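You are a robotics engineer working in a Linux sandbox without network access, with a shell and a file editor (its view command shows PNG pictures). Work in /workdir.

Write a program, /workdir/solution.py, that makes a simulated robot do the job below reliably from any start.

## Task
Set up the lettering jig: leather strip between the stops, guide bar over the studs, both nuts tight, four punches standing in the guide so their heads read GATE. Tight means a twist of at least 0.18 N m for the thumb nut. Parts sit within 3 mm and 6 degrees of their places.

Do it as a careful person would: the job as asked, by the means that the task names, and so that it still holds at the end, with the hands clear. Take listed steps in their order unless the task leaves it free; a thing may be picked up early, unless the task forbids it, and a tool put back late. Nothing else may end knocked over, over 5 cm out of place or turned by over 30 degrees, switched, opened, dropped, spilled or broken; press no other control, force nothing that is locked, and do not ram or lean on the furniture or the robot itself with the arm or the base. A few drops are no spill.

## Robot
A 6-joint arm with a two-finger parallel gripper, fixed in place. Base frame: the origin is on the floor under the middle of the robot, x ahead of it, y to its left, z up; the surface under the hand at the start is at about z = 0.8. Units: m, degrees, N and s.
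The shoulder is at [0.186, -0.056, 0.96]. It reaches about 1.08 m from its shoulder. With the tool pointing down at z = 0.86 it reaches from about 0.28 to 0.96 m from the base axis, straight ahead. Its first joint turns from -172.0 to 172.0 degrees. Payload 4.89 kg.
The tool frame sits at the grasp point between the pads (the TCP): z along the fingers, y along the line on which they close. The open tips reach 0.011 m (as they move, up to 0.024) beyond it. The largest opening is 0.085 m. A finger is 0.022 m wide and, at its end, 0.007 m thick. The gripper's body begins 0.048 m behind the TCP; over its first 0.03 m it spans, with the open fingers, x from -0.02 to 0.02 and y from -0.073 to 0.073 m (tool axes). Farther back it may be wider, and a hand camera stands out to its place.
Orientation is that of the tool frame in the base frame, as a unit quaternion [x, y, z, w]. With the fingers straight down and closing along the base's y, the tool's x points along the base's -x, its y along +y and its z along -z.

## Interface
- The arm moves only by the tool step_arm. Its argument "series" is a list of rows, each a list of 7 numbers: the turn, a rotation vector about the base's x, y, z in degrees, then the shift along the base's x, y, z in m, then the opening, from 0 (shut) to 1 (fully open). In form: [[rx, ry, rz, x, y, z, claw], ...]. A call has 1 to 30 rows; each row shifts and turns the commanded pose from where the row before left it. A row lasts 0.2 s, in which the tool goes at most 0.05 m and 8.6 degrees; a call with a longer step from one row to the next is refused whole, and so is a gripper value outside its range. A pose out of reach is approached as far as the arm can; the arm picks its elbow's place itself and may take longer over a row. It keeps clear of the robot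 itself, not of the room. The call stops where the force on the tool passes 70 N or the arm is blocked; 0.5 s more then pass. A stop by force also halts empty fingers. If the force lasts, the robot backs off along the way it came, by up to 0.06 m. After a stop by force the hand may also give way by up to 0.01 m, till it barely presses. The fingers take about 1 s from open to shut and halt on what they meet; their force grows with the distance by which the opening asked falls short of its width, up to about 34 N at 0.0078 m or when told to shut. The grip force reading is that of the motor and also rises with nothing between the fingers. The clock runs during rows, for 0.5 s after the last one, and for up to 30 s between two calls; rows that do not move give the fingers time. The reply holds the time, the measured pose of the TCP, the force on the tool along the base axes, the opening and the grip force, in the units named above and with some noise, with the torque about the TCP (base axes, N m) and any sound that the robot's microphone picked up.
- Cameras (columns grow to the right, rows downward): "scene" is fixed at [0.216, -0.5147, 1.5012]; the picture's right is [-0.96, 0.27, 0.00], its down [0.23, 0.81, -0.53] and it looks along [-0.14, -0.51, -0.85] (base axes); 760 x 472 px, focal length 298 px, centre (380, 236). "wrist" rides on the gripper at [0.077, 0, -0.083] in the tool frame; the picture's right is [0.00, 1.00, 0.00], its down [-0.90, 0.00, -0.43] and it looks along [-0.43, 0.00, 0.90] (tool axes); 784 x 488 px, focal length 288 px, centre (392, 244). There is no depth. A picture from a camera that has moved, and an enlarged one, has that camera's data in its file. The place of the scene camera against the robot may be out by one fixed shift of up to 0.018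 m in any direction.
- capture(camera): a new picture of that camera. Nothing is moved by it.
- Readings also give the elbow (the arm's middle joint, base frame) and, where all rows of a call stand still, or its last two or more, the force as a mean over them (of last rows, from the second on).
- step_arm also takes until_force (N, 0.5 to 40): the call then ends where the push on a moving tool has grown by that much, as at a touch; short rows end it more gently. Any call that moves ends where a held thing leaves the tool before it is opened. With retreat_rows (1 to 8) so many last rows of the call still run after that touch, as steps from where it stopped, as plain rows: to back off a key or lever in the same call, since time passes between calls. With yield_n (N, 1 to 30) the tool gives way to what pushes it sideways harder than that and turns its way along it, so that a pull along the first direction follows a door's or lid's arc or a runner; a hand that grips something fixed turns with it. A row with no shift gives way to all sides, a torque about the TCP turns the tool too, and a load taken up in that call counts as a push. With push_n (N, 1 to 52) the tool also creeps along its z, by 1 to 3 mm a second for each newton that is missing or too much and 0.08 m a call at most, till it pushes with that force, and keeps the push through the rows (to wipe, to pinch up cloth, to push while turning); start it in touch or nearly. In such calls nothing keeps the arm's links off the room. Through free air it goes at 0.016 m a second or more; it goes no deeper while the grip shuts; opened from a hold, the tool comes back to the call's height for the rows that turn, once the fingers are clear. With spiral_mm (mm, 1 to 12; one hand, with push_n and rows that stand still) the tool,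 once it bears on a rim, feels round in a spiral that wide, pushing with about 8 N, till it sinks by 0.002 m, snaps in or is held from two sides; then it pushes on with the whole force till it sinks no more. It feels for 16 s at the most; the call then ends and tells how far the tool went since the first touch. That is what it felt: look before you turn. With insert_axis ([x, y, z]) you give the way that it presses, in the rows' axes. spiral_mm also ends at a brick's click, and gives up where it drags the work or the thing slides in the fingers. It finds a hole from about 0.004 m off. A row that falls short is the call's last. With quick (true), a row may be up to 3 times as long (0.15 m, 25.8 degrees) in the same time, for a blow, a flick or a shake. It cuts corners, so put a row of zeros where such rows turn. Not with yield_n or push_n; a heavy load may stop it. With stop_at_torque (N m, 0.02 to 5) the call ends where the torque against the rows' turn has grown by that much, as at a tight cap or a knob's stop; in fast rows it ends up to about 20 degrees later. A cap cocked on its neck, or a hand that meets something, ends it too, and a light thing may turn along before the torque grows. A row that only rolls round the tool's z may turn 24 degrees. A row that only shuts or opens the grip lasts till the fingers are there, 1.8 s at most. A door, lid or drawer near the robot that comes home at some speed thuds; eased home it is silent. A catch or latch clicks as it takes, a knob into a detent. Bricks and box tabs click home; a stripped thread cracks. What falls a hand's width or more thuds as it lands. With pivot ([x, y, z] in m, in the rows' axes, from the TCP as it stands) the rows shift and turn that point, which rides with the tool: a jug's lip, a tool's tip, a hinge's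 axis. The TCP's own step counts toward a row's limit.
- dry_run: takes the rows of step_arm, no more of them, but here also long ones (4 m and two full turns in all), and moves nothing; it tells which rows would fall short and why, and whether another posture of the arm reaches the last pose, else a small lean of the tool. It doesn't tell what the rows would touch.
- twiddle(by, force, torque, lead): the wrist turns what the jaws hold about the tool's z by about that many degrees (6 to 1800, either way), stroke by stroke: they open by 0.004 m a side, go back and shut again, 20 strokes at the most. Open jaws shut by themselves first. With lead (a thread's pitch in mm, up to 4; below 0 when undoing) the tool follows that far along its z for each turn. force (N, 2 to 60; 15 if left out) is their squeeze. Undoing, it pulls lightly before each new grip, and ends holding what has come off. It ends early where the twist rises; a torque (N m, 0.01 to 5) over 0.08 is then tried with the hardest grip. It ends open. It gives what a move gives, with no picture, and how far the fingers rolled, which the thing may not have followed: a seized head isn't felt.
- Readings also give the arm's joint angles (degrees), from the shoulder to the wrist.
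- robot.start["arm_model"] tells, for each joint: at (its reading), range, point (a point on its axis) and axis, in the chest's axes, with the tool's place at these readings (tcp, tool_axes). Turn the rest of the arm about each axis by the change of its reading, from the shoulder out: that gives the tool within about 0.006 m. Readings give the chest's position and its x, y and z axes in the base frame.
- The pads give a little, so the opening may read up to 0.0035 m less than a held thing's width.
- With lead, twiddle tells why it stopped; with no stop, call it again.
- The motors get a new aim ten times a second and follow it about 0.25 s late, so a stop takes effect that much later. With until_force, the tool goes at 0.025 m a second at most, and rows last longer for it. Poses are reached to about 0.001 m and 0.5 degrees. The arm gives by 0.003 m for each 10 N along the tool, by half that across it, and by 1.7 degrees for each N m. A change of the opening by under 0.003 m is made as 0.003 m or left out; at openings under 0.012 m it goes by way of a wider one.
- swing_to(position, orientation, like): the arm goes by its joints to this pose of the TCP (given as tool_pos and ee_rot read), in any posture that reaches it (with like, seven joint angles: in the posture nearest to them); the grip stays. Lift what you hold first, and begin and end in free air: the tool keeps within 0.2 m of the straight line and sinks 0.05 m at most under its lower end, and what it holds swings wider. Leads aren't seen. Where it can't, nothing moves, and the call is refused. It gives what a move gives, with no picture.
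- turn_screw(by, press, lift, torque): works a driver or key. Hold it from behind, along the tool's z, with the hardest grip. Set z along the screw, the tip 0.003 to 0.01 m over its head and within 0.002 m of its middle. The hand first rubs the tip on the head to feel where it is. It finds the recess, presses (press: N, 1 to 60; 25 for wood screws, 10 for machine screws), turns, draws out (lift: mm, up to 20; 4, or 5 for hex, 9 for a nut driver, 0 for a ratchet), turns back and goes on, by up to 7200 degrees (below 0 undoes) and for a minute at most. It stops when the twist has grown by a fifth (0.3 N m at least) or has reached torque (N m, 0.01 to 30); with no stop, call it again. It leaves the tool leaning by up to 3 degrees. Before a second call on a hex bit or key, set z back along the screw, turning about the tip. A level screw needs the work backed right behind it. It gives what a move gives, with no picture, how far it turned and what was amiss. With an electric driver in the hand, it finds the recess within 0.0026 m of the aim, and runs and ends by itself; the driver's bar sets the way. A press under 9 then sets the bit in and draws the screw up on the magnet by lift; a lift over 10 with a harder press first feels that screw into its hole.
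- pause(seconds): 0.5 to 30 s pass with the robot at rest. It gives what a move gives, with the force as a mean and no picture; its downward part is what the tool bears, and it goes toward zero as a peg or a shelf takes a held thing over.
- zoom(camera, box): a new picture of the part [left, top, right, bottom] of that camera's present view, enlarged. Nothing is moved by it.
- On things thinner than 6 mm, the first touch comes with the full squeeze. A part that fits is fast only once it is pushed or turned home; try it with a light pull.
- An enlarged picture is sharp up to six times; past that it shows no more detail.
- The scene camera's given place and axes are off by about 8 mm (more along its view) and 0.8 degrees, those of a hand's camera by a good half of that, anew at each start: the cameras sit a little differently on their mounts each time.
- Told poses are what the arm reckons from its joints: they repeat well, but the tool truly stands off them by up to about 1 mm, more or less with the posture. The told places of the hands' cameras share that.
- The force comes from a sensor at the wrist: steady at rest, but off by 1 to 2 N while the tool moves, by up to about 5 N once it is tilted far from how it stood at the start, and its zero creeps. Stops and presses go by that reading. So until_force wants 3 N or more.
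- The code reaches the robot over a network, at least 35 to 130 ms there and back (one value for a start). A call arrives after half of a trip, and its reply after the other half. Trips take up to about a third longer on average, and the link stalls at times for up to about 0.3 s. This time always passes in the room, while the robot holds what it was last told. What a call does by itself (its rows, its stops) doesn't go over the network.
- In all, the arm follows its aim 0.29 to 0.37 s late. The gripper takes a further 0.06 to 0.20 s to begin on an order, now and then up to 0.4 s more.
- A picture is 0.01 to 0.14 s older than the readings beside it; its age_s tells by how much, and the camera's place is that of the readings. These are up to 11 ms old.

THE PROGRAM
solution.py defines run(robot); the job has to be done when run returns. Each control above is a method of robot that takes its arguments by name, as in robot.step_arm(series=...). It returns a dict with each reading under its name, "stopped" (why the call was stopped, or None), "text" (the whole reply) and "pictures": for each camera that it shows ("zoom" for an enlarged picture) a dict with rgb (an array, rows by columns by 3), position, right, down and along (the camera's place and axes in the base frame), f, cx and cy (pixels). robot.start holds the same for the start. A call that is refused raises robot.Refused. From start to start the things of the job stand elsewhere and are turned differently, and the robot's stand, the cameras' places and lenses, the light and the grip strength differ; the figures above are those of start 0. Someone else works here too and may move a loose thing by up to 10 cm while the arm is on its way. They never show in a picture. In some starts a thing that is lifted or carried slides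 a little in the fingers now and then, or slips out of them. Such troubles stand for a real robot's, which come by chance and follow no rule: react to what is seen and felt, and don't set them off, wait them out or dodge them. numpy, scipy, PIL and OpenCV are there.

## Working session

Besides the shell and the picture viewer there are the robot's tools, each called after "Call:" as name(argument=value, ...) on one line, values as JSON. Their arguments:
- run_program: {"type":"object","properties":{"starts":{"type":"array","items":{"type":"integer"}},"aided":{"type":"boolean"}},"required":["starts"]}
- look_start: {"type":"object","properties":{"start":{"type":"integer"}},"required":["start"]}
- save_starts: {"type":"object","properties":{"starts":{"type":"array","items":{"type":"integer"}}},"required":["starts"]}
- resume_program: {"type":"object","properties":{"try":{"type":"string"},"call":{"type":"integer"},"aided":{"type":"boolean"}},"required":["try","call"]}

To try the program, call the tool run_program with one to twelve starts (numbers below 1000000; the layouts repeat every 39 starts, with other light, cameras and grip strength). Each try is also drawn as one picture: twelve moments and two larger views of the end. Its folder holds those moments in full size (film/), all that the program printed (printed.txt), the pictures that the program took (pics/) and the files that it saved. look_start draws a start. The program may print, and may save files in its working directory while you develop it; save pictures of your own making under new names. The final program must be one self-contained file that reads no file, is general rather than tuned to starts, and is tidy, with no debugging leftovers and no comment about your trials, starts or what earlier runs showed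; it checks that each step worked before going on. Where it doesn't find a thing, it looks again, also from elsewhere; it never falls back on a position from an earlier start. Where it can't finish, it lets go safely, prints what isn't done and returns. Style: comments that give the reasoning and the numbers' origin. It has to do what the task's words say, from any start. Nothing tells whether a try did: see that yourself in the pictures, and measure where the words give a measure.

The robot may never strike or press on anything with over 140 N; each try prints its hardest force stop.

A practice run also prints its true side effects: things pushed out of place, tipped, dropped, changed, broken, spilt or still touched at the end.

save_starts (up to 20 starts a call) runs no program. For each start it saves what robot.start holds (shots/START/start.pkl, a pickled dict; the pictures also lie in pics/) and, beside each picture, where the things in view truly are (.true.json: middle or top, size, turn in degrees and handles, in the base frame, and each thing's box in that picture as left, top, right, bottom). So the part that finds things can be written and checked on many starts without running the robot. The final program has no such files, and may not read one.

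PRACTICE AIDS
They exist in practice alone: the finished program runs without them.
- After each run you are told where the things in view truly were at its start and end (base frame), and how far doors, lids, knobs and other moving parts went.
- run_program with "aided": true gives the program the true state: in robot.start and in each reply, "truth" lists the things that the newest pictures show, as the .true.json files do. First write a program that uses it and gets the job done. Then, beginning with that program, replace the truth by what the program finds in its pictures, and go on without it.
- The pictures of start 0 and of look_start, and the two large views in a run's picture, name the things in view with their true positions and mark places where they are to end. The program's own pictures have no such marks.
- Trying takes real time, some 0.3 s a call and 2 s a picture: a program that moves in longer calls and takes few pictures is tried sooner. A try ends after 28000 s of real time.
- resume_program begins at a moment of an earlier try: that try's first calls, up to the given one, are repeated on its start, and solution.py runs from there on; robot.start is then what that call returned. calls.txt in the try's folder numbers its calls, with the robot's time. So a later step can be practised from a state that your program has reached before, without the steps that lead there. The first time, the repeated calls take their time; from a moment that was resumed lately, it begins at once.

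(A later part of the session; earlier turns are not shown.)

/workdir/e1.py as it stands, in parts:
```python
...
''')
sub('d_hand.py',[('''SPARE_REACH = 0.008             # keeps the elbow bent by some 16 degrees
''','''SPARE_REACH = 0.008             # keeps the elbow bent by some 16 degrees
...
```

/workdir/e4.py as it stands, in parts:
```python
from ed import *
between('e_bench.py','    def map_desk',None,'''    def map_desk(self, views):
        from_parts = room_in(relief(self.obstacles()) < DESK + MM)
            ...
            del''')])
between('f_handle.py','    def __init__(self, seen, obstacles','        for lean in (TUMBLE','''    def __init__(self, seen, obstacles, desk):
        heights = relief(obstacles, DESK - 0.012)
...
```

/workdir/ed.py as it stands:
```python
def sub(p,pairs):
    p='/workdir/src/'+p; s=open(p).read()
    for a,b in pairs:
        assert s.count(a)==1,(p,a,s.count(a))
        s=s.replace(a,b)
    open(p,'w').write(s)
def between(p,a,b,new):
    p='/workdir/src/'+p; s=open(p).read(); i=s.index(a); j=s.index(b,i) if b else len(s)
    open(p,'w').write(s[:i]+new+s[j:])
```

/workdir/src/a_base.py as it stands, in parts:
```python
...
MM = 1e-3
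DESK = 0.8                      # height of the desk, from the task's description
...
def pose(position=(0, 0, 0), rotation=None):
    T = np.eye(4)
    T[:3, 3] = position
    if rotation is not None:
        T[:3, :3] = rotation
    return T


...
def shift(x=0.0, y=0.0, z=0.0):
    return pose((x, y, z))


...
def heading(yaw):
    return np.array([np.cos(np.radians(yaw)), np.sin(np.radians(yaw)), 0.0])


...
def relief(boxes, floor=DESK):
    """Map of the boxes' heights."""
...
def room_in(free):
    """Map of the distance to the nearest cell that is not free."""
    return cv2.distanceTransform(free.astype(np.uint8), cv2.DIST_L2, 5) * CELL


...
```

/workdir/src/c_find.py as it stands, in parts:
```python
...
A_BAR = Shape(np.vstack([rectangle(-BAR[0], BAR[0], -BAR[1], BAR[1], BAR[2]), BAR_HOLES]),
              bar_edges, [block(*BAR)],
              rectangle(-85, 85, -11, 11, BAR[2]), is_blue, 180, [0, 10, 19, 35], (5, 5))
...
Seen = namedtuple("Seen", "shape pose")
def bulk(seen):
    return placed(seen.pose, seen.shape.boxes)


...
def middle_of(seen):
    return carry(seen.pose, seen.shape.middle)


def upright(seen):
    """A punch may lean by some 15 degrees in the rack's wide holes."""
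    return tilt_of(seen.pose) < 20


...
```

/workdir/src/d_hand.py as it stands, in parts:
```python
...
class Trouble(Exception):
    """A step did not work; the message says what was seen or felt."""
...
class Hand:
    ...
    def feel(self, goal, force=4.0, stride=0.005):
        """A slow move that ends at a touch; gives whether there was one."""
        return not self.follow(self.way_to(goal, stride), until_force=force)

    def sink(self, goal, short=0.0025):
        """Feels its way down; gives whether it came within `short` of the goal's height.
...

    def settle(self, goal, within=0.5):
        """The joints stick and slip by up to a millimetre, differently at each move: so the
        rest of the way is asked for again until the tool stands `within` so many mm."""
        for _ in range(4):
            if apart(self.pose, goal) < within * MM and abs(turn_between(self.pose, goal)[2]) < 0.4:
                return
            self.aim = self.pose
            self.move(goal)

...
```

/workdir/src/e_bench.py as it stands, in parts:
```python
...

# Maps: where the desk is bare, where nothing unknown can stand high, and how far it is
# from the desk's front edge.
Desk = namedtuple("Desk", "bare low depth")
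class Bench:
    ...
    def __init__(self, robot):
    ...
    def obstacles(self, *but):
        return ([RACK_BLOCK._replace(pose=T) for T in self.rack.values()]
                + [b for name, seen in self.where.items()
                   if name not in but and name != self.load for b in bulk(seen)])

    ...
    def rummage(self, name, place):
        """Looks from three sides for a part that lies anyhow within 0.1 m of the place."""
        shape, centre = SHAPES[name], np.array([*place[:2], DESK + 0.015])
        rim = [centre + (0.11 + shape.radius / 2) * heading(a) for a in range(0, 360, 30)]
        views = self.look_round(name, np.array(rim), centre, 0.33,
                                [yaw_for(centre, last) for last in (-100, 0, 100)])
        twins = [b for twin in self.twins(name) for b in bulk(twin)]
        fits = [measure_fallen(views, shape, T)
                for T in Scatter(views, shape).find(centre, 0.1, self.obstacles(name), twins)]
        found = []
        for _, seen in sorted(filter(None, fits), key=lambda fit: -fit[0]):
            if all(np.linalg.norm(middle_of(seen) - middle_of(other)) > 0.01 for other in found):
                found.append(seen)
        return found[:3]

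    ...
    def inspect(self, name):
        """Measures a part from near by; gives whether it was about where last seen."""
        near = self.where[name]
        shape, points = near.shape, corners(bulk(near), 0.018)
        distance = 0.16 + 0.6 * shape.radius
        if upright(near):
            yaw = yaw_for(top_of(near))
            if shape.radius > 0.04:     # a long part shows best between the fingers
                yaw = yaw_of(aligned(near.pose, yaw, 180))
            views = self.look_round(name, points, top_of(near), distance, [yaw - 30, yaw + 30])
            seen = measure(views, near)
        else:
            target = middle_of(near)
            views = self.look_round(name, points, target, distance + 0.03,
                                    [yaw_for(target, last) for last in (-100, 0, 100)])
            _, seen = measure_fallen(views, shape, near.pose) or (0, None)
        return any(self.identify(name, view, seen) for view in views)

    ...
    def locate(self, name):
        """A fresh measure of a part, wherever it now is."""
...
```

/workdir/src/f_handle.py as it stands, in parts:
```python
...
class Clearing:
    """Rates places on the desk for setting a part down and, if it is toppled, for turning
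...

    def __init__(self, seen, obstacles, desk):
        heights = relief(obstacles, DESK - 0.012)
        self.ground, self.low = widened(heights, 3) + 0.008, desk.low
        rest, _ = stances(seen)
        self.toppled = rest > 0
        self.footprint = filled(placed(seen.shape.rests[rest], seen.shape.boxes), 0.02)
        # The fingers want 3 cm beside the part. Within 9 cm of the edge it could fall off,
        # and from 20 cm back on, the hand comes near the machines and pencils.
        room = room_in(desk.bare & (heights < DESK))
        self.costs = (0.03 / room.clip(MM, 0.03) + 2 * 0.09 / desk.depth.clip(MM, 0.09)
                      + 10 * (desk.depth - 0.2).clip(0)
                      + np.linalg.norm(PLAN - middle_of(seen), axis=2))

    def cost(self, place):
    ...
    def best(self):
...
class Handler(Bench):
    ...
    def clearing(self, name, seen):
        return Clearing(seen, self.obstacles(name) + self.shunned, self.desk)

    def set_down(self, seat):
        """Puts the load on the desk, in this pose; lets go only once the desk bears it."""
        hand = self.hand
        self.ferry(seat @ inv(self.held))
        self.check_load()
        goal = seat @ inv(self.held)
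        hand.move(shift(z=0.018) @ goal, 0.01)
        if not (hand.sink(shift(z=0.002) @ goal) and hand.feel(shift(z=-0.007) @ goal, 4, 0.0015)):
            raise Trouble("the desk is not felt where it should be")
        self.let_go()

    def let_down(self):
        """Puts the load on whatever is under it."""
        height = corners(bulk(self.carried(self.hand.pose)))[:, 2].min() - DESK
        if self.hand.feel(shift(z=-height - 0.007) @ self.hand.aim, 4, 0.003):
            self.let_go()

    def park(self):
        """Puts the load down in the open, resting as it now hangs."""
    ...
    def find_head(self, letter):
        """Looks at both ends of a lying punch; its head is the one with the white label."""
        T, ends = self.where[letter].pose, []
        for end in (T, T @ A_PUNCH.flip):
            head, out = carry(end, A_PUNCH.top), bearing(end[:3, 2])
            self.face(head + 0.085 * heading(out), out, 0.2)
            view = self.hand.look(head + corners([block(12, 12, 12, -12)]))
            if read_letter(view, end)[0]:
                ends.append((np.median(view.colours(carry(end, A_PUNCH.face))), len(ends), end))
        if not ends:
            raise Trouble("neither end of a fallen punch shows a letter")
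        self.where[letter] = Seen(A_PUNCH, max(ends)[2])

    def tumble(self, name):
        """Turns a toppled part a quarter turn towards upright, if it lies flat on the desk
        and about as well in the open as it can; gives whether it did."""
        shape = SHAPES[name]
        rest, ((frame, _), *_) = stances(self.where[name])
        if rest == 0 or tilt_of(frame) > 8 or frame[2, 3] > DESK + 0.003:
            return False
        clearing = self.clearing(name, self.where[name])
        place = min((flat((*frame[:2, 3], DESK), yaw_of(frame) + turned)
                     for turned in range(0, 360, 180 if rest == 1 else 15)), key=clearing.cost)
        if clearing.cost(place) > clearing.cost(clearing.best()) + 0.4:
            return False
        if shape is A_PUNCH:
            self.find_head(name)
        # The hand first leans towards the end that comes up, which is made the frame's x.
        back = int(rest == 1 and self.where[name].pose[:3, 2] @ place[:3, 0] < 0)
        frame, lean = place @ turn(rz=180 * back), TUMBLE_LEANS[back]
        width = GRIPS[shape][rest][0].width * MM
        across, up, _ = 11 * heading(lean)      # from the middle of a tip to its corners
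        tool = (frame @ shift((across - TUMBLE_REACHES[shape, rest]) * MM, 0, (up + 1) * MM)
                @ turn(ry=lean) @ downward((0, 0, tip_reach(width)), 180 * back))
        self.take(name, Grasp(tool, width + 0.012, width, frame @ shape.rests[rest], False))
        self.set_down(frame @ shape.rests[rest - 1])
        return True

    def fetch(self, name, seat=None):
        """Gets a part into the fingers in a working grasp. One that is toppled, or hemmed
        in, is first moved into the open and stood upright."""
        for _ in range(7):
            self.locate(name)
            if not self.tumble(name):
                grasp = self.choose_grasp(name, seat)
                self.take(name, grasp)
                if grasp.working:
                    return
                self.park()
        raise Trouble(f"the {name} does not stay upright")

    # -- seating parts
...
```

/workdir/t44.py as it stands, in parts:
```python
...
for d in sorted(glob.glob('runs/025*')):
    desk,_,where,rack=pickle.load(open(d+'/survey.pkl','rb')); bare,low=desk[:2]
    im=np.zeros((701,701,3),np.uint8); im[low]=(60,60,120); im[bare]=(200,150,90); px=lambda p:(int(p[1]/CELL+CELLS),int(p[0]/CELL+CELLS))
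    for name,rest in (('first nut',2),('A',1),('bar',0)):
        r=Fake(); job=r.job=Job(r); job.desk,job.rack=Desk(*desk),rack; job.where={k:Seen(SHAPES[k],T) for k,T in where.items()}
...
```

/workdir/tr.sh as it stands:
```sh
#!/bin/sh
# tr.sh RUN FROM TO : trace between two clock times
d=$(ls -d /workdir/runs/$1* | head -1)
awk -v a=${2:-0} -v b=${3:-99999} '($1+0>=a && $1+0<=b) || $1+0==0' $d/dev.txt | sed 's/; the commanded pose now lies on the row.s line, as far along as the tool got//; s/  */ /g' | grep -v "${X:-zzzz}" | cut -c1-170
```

View /workdir/v/a.png

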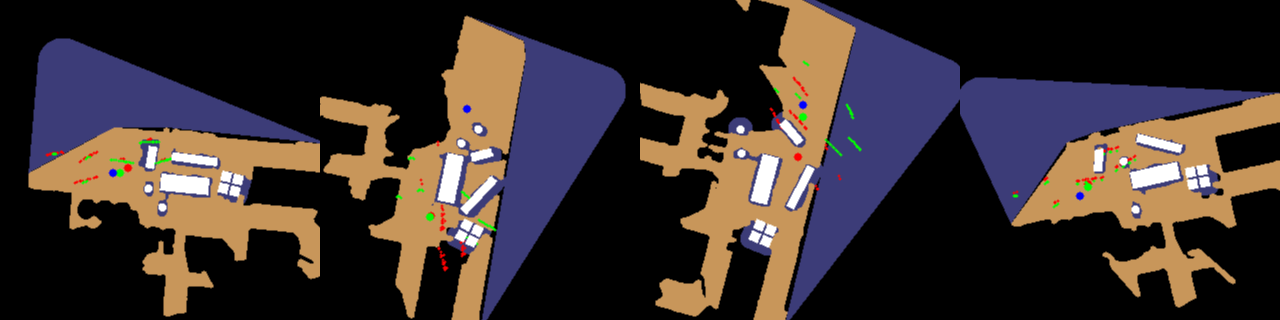

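Call:
run_program(starts=[24,50,10,29], aided=true)

```text
start 24: the program ran to its end; ended at 393 s after 224 calls; force stops 0; side effects: none; picture: runs/026_start24/film.png
truly, at the start (base frame, m): lettering jig middle [0.349, -0.601, 0.826], turned 168.0 degrees; leather strip middle [0.256, -0.465, 0.812], turned -78.0 degrees; guide bar middle [0.417, -0.489, 0.809], turned 137.0 degrees; letter punch middle [0.536, -0.538, 0.835], turned 153.0 degrees; letter punch middle [0.558, -0.495, 0.835], turned 153.0 degrees; letter punch middle [0.579, -0.56, 0.835], turned 153.0 degrees; letter punch middle [0.601, -0.517, 0.835], turned 153.0 degrees; thumb nut middle [0.208, -0.559, 0.808], turned 5.0 degrees; thumb nut middle [0.153, -0.491, 0.808], turned 88.0 degrees; badge blank middle [-0.031, -0.659, 0.803], turned 169.0 degrees; badge blank middle [0.038, -0.672, 0.803], turned 169.0 degrees; booklet middle [-0.152, -0.657, 0.802], turned 169.0 degrees; badge blank middle [0.107, -0.685, 0.803], turned 169.0 degrees; wooden rest middle [0.256, -0.465, 0.805], turned -78.0 degrees; leather key fob middle [0.167, -0.798, 0.802], turned 169.0 degrees; leather key fob middle [0.226, -0.809, 0.802], turned 169.0 degrees
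truly, at the end (base frame, m): lettering jig middle [0.349, -0.601, 0.826], turned 168.0 degrees; leather strip middle [0.256, -0.465, 0.812], turned -78.0 degrees; guide bar middle [0.417, -0.489, 0.809], turned 137.0 degrees; letter punch middle [0.536, -0.538, 0.835], turned 153.0 degrees; letter punch middle [0.505, -0.616, 0.83], turned -90.0 degrees; letter punch middle [0.579, -0.56, 0.835], turned 153.0 degrees; letter punch middle [0.601, -0.517, 0.835], turned 153.0 degrees; thumb nut middle [0.089, -0.52, 0.808], turned -8.0 degrees; thumb nut middle [0.153, -0.491, 0.808], turned 88.0 degrees; punch rack middle [0.569, -0.527, 0.81], turned 153.0 degrees; laminating pouch middle [0.687, -0.631, 0.8], turned 169.0 degrees; pencil middle [0.429, -0.84, 0.895], turned -11.0 degrees; pencil middle [0.467, -0.854, 0.895], turned -11.0 degrees; pencil middle [0.378, -0.838, 0.895], turned -11.0 degrees; pencil stand middle [0.423, -0.846, 0.825], turned 169.0 degrees; laminating pouch middle [0.79, -0.65, 0.8], turned 169.0 degrees
truly, parts that move: laminator power switch slides from 0 (shut) to 14 (open) mm: 0 at the start, 0 to 0 on the way, 0 at the end

start 50: the program ran to its end; ended at 440 s after 267 calls; force stops 0; side effects: none; picture: runs/026_start50/film.png
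truly, at the start (base frame, m): lettering jig middle [0.293, 0.692, 0.826], turned -77.0 degrees; leather strip middle [0.22, 0.471, 0.812], turned -6.0 degrees; guide bar middle [0.166, 0.709, 0.809], turned -104.0 degrees; letter punch middle [0.328, 0.843, 0.835], turned -80.0 degrees; letter punch middle [0.28, 0.835, 0.835], turned -80.0 degrees; letter punch middle [0.319, 0.89, 0.835], turned -80.0 degrees; letter punch middle [0.272, 0.882, 0.835], turned -80.0 degrees; thumb nut middle [0.237, 0.568, 0.808], turned 177.0 degrees; thumb nut middle [0.431, 0.615, 0.808], turned 99.0 degrees; badge blank middle [0.507, 0.35, 0.803], turned -77.0 degrees; badge blank middle [0.492, 0.419, 0.803], turned -77.0 degrees; badge blank middle [0.477, 0.487, 0.803], turned -77.0 degrees; booklet middle [0.553, 0.237, 0.802], turned -77.0 degrees; leather key fob middle [0.557, 0.587, 0.802], turned -77.0 degrees; wooden rest middle [0.22, 0.471, 0.805], turned -6.0 degrees; booklet middle [0.58, 0.115, 0.802], turned -77.0 degrees
truly, at the end (base frame, m): lettering jig middle [0.293, 0.692, 0.826], turned -77.0 degrees; leather strip middle [0.22, 0.471, 0.812], turned -6.0 degrees; guide bar middle [0.166, 0.709, 0.809], turned -104.0 degrees; letter punch middle [0.328, 0.843, 0.835], turned -80.0 degrees; letter punch middle [0.28, 0.376, 0.83], turned 0.0 degrees; letter punch middle [0.319, 0.89, 0.835], turned -80.0 degrees; letter punch middle [0.272, 0.882, 0.835], turned -80.0 degrees; thumb nut middle [0.237, 0.568, 0.808], turned 177.0 degrees; thumb nut middle [0.329, 0.424, 0.808], turned 112.0 degrees; wooden rest middle [0.22, 0.471, 0.805], turned -6.0 degrees; badge blank middle [0.492, 0.419, 0.803], turned -77.0 degrees; badge blank middle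 [0.477, 0.487, 0.803], turned -77.0 degrees; badge blank middle [0.507, 0.35, 0.803], turned -77.0 degrees; booklet middle [0.553, 0.237, 0.802], turned -77.0 degrees; leather key fob middle [0.557, 0.587, 0.802], turned -77.0 degrees; leather key fob middle [0.544, 0.645, 0.802], turned -77.0 degrees
truly, parts that move: laminator power switch slides from 0 (shut) to 14 (open) mm: 0 at the start, 0 to 0 on the way, 0 at the end

start 10: the program ran to its end; ended at 369 s after 233 calls; force stops 0; side effects: none; picture: runs/026_start10/film.png
truly, at the start (base frame, m): lettering jig middle [0.485, 0.488, 0.826], turned -96.0 degrees; leather strip middle [0.367, 0.358, 0.81], turned 170.0 degrees; guide bar middle [0.385, 0.527, 0.809], turned -98.0 degrees; letter punch middle [0.501, 0.643, 0.835], turned -104.0 degrees; letter punch middle [0.455, 0.654, 0.835], turned -104.0 degrees; letter punch middle [0.513, 0.689, 0.835], turned -104.0 degrees; letter punch middle [0.466, 0.701, 0.835], turned -104.0 degrees; thumb nut middle [0.503, 0.342, 0.808], turned 77.0 degrees; thumb nut middle [0.578, 0.397, 0.808], turned 7.0 degrees; wooden rest middle [0.365, 0.334, 0.805], turned -6.0 degrees; badge blank middle [0.596, 0.236, 0.803], turned -96.0 degrees; badge blank middle [0.59, 0.166, 0.803], turned -96.0 degrees; badge blank middle [0.583, 0.097, 0.803], turned -96.0 degrees; booklet middle [0.591, -0.025, 0.802], turned -96.0 degrees
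truly, at the end (base frame, m): lettering jig middle [0.485, 0.488, 0.826], turned -96.0 degrees; leather strip middle [0.367, 0.358, 0.81], turned 170.0 degrees; guide bar middle [0.385, 0.527, 0.809], turned -98.0 degrees; letter punch middle [0.501, 0.643, 0.835], turned -104.0 degrees; letter punch middle [0.44, 0.201, 0.83], turned -30.0 degrees; letter punch middle [0.513, 0.689, 0.835], turned -104.0 degrees; letter punch middle [0.466, 0.701, 0.835], turned -104.0 degrees; thumb nut middle [0.503, 0.342, 0.808], turned 77.0 degrees; thumb nut middle [0.44, 0.265, 0.808], turned -7.0 degrees; wooden rest middle [0.365, 0.334, 0.805], turned -6.0 degrees; badge blank middle [0.59, 0.166, 0.803], turned -96.0 degrees; badge blank middle [0.596, 0.236, 0.803], turned -96.0 degrees; badge blank middle [0.583, 0.097, 0.803], turned -96.0 degrees; booklet middle [0.591, -0.025, 0.802], turned -96.0 degrees; leather key fob middle [0.704, 0.306, 0.802], turned -96.0 degrees; leather key fob middle [0.709, 0.366, 0.802], turned -96.0 degrees

start 29: the program ran to its end; ended at 535 s after 315 calls; force stops 0; side effects: none; picture: runs/026_start29/film.png
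truly, at the start (base frame, m): lettering jig middle [0.386, -0.705, 0.826], turned 165.0 degrees; leather strip middle [0.2, -0.596, 0.812], turned -139.0 degrees; guide bar middle [0.417, -0.561, 0.809], turned 152.0 degrees; letter punch middle [0.57, -0.726, 0.835], turned 158.0 degrees; letter punch middle [0.588, -0.681, 0.835], turned 158.0 degrees; letter punch middle [0.615, -0.744, 0.835], turned 158.0 degrees; letter punch middle [0.633, -0.7, 0.835], turned 158.0 degrees; thumb nut middle [0.281, -0.798, 0.808], turned 6.0 degrees; thumb nut middle [0.186, -0.801, 0.808], turned 20.0 degrees; badge blank middle [-0.016, -0.738, 0.803], turned 165.0 degrees; wooden rest middle [0.2, -0.596, 0.805], turned -139.0 degrees; badge blank middle [0.051, -0.756, 0.803], turned 165.0 degrees; booklet middle [-0.137, -0.726, 0.802], turned 165.0 degrees; badge blank middle [0.119, -0.774, 0.803], turned 165.0 degrees; booklet middle [-0.258, -0.694, 0.802], turned 165.0 degrees
truly, at the end (base frame, m): lettering jig middle [0.386, -0.705, 0.826], turned 165.0 degrees; leather strip middle [0.2, -0.596, 0.812], turned -139.0 degrees; guide bar middle [0.417, -0.561, 0.809], turned 152.0 degrees; letter punch middle [0.57, -0.726, 0.835], turned 158.0 degrees; letter punch middle [0.153, -0.551, 0.83], turned 60.0 degrees; letter punch middle [0.615, -0.744, 0.835], turned 158.0 degrees; letter punch middle [0.633, -0.7, 0.835], turned 158.0 degrees; thumb nut middle [0.281, -0.798, 0.808], turned 6.0 degrees; thumb nut middle [0.312, -0.585, 0.808], turned 7.0 degrees; wooden rest middle [0.2, -0.596, 0.805], turned -139.0 degrees; badge blank middle [0.119, -0.774, 0.803], turned 165.0 degrees; badge blank middle [0.051, -0.756, 0.803], turned 165.0 degrees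; badge blank middle [-0.016, -0.738, 0.803], turned 165.0 degrees; booklet middle [-0.137, -0.726, 0.802], turned 165.0 degrees; leather key fob middle [0.171, -0.891, 0.802], turned 165.0 degrees; leather key fob middle [0.229, -0.906, 0.802], turned 165.0 degrees
```

```bash
cd /workdir; for s in 24 50 10 29; do echo "--- $s"; grep '!!\|====\|SHORT\|Error' runs/026_start$s/dev.txt | cut -c1-190; done
```

```text
--- 24
 147.5 ==== TEST first nut
 194.2 ==== FETCHED first nut
 235.7 !! test [] [504.4 -600.6 883.7 y155.7 t154.9]
 239.7 ==== TEST A
 380.3 ==== FETCHED A
--- 50
 175.4 ==== TEST first nut
 258.6 ==== FETCHED first nut
 296.5 !! test [] [215.7 855.6 875.3 y-80.0 t155.1]
 300.3 ==== TEST A
 428.9 ==== FETCHED A
--- 10
 134.0 ==== TEST first nut
 181.9 ==== FETCHED first nut
 217.6 !! test [] [392.4 680.3 875.9 y-105.3 t155.1]
 221.3 ==== TEST A
 353.5 ==== FETCHED A
--- 29
 181.4 ==== TEST first nut
 307.7 ==== FETCHED first nut
 344.0 !! test [] [535.9 -663.7 874.7 y160.1 t154.8]
 348.0 ==== TEST A
 524.7 ==== FETCHED A
```

```bash
cd /workdir && X='letter' ./tr.sh 026_start29 181 | cut -c1-130; echo; X='zzz' ./tr.sh 026_start24 239 | cut -c1-130
```

```text
 181.4 fallen [32, 33, 34] A_NUT OK [293.6 -568.5 816.2 y-147.2 t179.8] s0.85 414
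 181.4 ==== TEST first nut
 197.9 took first nut [180. 0. -0. -0.6 -0. -9.7] w27.9 [-80.25 6.98 305.52] o39 AUX
 197.9 > park [293.7 -568.5 816.2 y93.1 t179.6]
 197.9 > set_down [296.0 -568.0 816.0 y90.0 t180.0] [293.7 -568.5 816.2 y93.1 t179.6]
 201.6 held 35 [-180. -0. 1.6 -0.3 0.4 -9. ] [0.88] 0.88
 209.1 stop: r3: touch [296.1 -568.0 825.7 y89.9 t178.9] [-0.8, -0.2, 0.5] w27.9
 209.1 > let_go [295.7 -568.1 816.7 y89.9 t179.9]
 223.7 fallen [36, 37, 38] A_NUT OK [296.1 -568.4 815.9 y85.8 t179.3] s0.84 414
 240.6 took first nut [ 0. 145. 0. -2.3 -0. -15.5] w26.1 [-65.98 87.78 302.35] o39 AUX
 240.6 > set_down [286.5 -573.3 813.0 y25.8 t90.0] [296.2 -568.5 816.0 y-154.5 t179.9]
 244.3 held 39 [ -0. 146.2 0. -1.9 0.4 -14.3] [0.8] 0.81
 250.3 stop: r4: touch [277.1 -578.0 823.1 y25.8 t123.6] [-1.5, 1.3, 4.1] w26.1
 250.3 > let_go [286.7 -572.9 813.6 y49.3 t89.9]
 263.6 fallen [40, 41, 42] A_NUT OK [288.0 -572.7 813.0 y99.1 t89.4] s0.81 350
 279.7 took first nut [ -0. 55. 0. -11.7 -0. -25.2] w26.1 [-65.61 87.49 303.58] o39 AUX
 279.7 > set_down [297.6 -567.5 800.0 y26.4 t0.0] [287.7 -571.8 813.0 y-81.1 t90.0]
 283.4 held 43 [ -0.1 55. 0.1 -11.3 0.7 -23.7] [0.81] 0.81
 288.6 stop: r3: touch [286.6 -574.4 823.8 y26.0 t125.1] [-1.9, 1.7, 3.8] w26.1
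 288.6 > let_go [297.7 -567.9 801.0 y26.5 t0.2]
 298.4 meas [44, 45] A_NUT OK [298.6 -567.9 800.2 y26.6 t1.0] s0.91 212 d0.9
 307.7 took first nut [ 0. -0. 0. 0.1 0. -29.3] w27.6 [-79.77 -1.39 303.63] o39 
 307.7 ==== FETCHED first nut
 307.7 > park [298.7 -567.9 800.2 y101.8 t0.3]
 307.7 > set_down [312.0 -584.0 800.0 y105.0 t0.0] [298.7 -567.9 800.2 y101.8 t0.3]
 309.7 held 46 [ -0.1 -0.2 -0. 0.5 0.4 -28.6] [0.91] 0.91
 315.2 stop: r5: touch [312.8 -584.7 829.5 y105.0 t179.9] [-0.5, -0.1, 0.8] w27.6
 315.2 > let_go [312.3 -584.2 800.9 y105.0 t0.3]
 323.8 meas [47, 48] A_JIG OK [385.8 -704.6 799.6 y-14.9 t0.0] s0.92 632 d0.1
 329.2 meas [49, 50] A_PUNCH OK [588.2 -681.2 805.6 y157.8 t0.0] s0.99 96 d0.6
 338.3 took A [ 0. 0. -0. 0.1 0. -54.6] w14.1 [-61.15 -38.91 52.07] o26 
 344.0 !! test [] [535.9 -663.7 874.7 y160.1 t154.8]
 348.0 ==== TEST A
 348.0 search A
 348.0 rummage A [ 0.54 -0.67 0.85]
 360.2 fallen [51, 52, 53] A_PUNCH OK [538.1 -687.6 808.4 y-117.8 t89.8] s0.81 571
 360.2 fallen [51, 52, 53] A_PUNCH OK [538.2 -687.6 808.4 y-117.7 t89.8] s0.81 571
 360.2 fallen [51, 52, 53] A_PUNCH OK [483.6 -657.8 806.6 y1.4 t89.8] s0.83 630
 360.2 fallen [51, 52, 53] A_PUNCH OK [482.8 -661.0 803.8 y-74.3 t75.5] s0.76 516
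 360.2 fallen [51, 52, 53] A_PUNCH OK [483.7 -660.9 805.4 y106.4 t75.0] s0.75 516
 360.2 fallen [51, 52, 53] A_PUNCH OK [537.7 -689.2 804.4 y-125.2 t87.5] s0.70 571
 372.4 fallen [54, 55, 56] A_PUNCH OK [483.8 -657.8 806.9 y-151.1 t90.3] s0.86 630
 400.6 took A [ 127.3 0. -127.3 30.3 -0. -20.1] w14.1 [-65.69 -38.39 111.11] o26 AUX
 400.6 > park [483.9 -657.7 806.6 y-13.6 t89.7]
 400.6 > set_down [157.2 -530.8 807.0 y-135.0 t90.0] [483.9 -657.7 806.6 y-13.6 t89.7]
 411.2 held 60 [ 126.7 0.2 -127.7 28.2 0.3 -21.6] [0.95] 0.95
 417.9 stop: r5: touch [137.3 -550.9 827.4 y45.0 t179.7] [-0.4, 0.3, 0.5] w14.1
 417.9 > let_go [157.1 -530.7 806.0 y-88.4 t89.9]
 431.5 fallen [61, 62, 63] A_PUNCH OK [158.2 -529.8 807.3 y128.0 t90.2] s0.85 630
 447.6 took A [ 127.3 0. -127.3 30.2 -0. -20. ] w14.1 [-96. 39.06 363.88] o26 AUX
 447.6 > park [158.1 -529.6 807.3 y86.0 t90.2]
 447.6 > set_down [157.2 -530.8 807.0 y-135.0 t90.0] [158.1 -529.6 807.3 y86.0 t90.2]
 451.3 held 64 [-126.2 0.5 128.1 28.4 0.4 -22.8] [0.95] 0.95
 457.0 stop: r6: touch [137.8 -551.7 827.5 y45.2 t179.0] [-0.2, 0.7, 0.6] w14.1
 457.0 > let_go [157.8 -531.0 805.2 y109.0 t90.1]
 470.5 fallen [65, 66, 67] A_PUNCH OK [115.0 -574.1 807.3 y133.9 t90.0] s0.84 630
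 470.5 > find_head A 
 495.0 took A [ 54.1 0. -171.7 13.9 -0. -49.6] w14.1 [ -77.03 -137.51 451.65] o26 AUX
 495.0 > set_down [136.1 -552.7 800.0 y45.0 t0.0] [114.4 -573.5 807.1 y162.4 t90.1]
 498.9 held 70 [ 63.2 -0. -168.5 14.8 0.7 -49.8] [0.78] 0.89
 505.2 stop: r5: touch [120.7 -567.4 846.1 y-134.9 t138.8] [-2.0, 1.8, 2.9] w14.1
 505.2 > let_go [136.4 -552.5 798.9 y45.3 t0.1]
 515.7 meas [71, 72] A_PUNCH OK [136.1 -551.5 800.3 y44.8 t0.1] s0.99 96 d1.0
 524.7 took A [ 0. 0. 0. 0.3 -0. -55. ] w14.1 [-96.08 39.09 355.76] o26 
 524.7 ==== FETCHED A
 524.7 > park [136.3 -552.1 800.3 y44.7 t0.3]
 524.7 > set_down [152.0 -552.0 800.0 y60.0 t0.0] [136.3 -552.1 800.3 y44.7 t0.3]
 526.7 held 73 [ -0.3 -1.4 0.1 0.1 0.3 -56.5] [0.97] 0.97
 532.4 stop: r6: touch [153.3 -551.0 855.3 y59.9 t178.8] [-0.5, 0.4, 0.6] w14.1
 532.4 > let_go [152.5 -551.7 798.8 y60.0 t0.3]

 239.7 ==== TEST A
 239.7 search A
 239.7 rummage A [ 0.5 -0.59 0.86]
 252.7 fallen [39, 40, 41] A_PUNCH OK [535.9 -568.4 805.9 y-112.1 t88.5] s0.80 630
 252.7 fallen [39, 40, 41] A_PUNCH OK [535.9 -568.4 805.8 y-111.8 t88.5] s0.80 630
 252.7 fallen [39, 40, 41] A_PUNCH OK [535.7 -569.0 807.3 y-136.7 t90.2] s0.80 571
 265.4 fallen [42, 43, 44] A_PUNCH OK [535.6 -568.6 806.4 y10.0 t89.6] s0.81 596
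 294.9 took A [ 109.6 0. -142.8 53.4 0. -36.8] w14.0 [-57.93 -14.84 49.21] o21 AUX
 294.9 > park [535.3 -568.9 806.9 y167.7 t90.2]
 294.9 > set_down [519.0 -654.0 807.0 y-120.0 t90.0] [535.3 -568.9 806.9 y167.7 t90.2]
 301.3 held 48 [-108.7 0.1 143.5 54.1 0.4 -37.3] [0.9] 0.9
 307.3 stop: r5: touch [488.3 -708.5 828.3 y60.2 t164.0] [0.3, -0.5, 0.2] w14.0
 307.3 > let_go [518.9 -654.3 807.4 y77.7 t90.3]
 321.5 fallen [49, 50, 51] A_PUNCH OK [487.9 -709.2 807.3 y-59.2 t90.3] s0.78 630
 321.5 > find_head A 
 329.2 letter None 121
 334.9 letter A -59
 346.6 took A [ -0. 55. 0. -24.8 -0. -42.6] w14.0 [ -74.48 -140.21 14.2 ] o26 AUX
 346.6 > set_down [502.9 -683.3 800.0 y-120.0 t0.0] [518.5 -657.6 807.1 y126.4 t90.2]
 350.6 held 54 [ -0.1 56.1 0. -29.7 0.3 -47.6] [0.74] 0.86
 358.4 stop: r4: touch [514.3 -663.3 851.8 y-119.8 t124.0] [2.8, -0.5, 1.2] w14.0
 358.4 > let_go [503.2 -683.3 800.6 y-119.8 t0.1]
 369.9 meas [55, 56] A_PUNCH OK [503.5 -681.8 800.2 y-120.3 t0.0] s0.99 96 d1.6
 369.9 letter A -120
 380.3 took A [ -0. -0. -180. -0.2 -0. -55.3] w14.0 [-66.44 53.81 101.47] o26 
 380.3 ==== FETCHED A
 380.3 > park [503.6 -681.9 800.2 y-120.2 t0.4]
 380.3 > set_down [504.0 -616.0 800.0 y-90.0 t0.0] [503.6 -681.9 800.2 y-120.2 t0.4]
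 383.0 held 57 [ 1.2 -0.2 -179.9 -0.4 0.3 -56.1] [0.78] 0.79
 390.0 stop: r6: touch [504.6 -615.2 855.5 y89.7 t179.2] [0.4, -0.3, 1.6] w14.0
 390.0 > let_go [504.5 -616.3 799.4 y-90.2 t0.3]
```

```bash
cd /workdir && cat > e5.py <<'EOF'
from ed import *
sub('d_hand.py',[('''    def settle(self''','''    def touch_down(self, goal):
        """Feels its way down; gives whether it was stopped twice at the same height."""
        height = np.inf
        while self.feel(goal, stride=0.002):
            if height - self.pose[2, 3] < 0.0015:
                return True
            height = self.pose[2, 3]
        return False

    def settle(self''')])
sub('f_handle.py',[('''        if not (hand.sink(shift(z=0.002) @ goal) and hand.feel(shift(z=-0.007) @ goal, 4, 0.0015)):
''','''        if not hand.touch_down(shift(z=-0.01) @ goal):
'''),('''self.hand.feel(shift(z=-height - 0.007) @ self.hand.aim, 4, 0.003)''','''self.hand.touch_down(shift(z=-height - 0.01) @ self.hand.aim)'''),
('head + 0.085 * heading(out)','head + 0.03 * heading(out)'),
('''        # The fingers want 3 cm beside the part. Within 9 cm of the edge it could fall off,
        # and from 20 cm back on, the hand comes near the machines and pencils.
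        room = room_in(desk.bare & (heights < DESK))
        self.costs = (0.03 / room.clip(MM, 0.03) + 2 * 0.09 / desk.depth.clip(MM, 0.09)
                      + 10 * (desk.depth - 0.2).clip(0)
''','''        bare = desk.bare & (heights < DESK)
        if lying:               # the map may show the part itself
            bare |= (room_in(relief(bulk(seen)) < DESK + MM) < 0.02) & (heights < DESK)
        # The fingers want 4 cm beside the part. Within 9 cm of the edge it could fall off,
        # and from 21 cm back on, the hand comes near the machines and pencils.
        self.costs = (0.04 / room_in(bare).clip(MM, 0.04) + 2 * 0.09 / desk.depth.clip(MM, 0.09)
                      + 40 * (desk.depth - 0.21).clip(0)
'''),('def __init__(self, seen, obstacles, desk):','def __init__(self, seen, lying, obstacles, desk):'),
('Clearing(seen, self.obstacles(name)','Clearing(seen, name != self.load, self.obstacles(name)'),
('''        if clearing.cost(place) > clearing.cost(clearing.best()) + 0.4:
''','''        if not parked and clearing.cost(place) > clearing.cost(clearing.best()) + 0.4:
'''),('def tumble(self, name):','def tumble(self, name, parked):'),
('''if it lies flat on the desk
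        and about as well in the open as it can; gives whether it did."""''','''if it lies flat on the desk,
        where it was `parked` or about as well in the open; gives whether it did."""'''),
('''        for _ in range(7):
            self.locate(name)
            if not self.tumble(name):
''','''        put = None
        for _ in range(7):
            middle = middle_of(self.locate(name))
            if not self.tumble(name, put is not None and np.linalg.norm(middle - put) < 0.01):
'''),('''                self.park()
        raise Trouble(f"the {name} does not stay''','''                self.park()
            put = middle_of(self.where[name])
        raise Trouble(f"the {name} does not stay''')])
sub('e_bench.py',[('''        distance = 0.16 + 0.6 * shape.radius
        if upright(near):
''','''        if upright(near):
            distance = 0.16 + 0.6 * shape.radius
'''),('target, distance + 0.03,','target, HIGH_VIEW,'),('centre, 0.33,','centre, HIGH_VIEW,'),
('''
# Maps: where''','''HIGH_VIEW = 0.33                # from so far the hand is over the pencils, wherever a part has rolled

# Maps: where''')])
EOF
python3 e5.py; python3 - <<'EOF'
s=open('/workdir/t44.py').read()
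s=s.replace("bare,low=desk[:2]\n","bare,low=desk[:2]\n    bare|=(room_in(relief(bulk(Seen(A_BAR,where['bar'])))<DESK+MM)<.025)&(desk[2]>.01); where['bar']=where['jig']@shift(z=.019); where['strip']=where['jig']@shift(z=.015)\n")
open('/workdir/t44.py','w').write(s)
EOF
python3 t44.py; ./build.sh
```

```text
2124 solution.pyTraceback (most recent call last):
  File "/workdir/t44.py", line 26, in <module>
    if rest: job.fetch(name); p=job.carried(r.T).pose
             ~~~~~~~~~^^^^^^
  File "/workdir/src/f_handle.py", line 297, in fetch
    raise Trouble(f"the {name} does not stay upright")
lib.Trouble: the first nut does not stay upright
```

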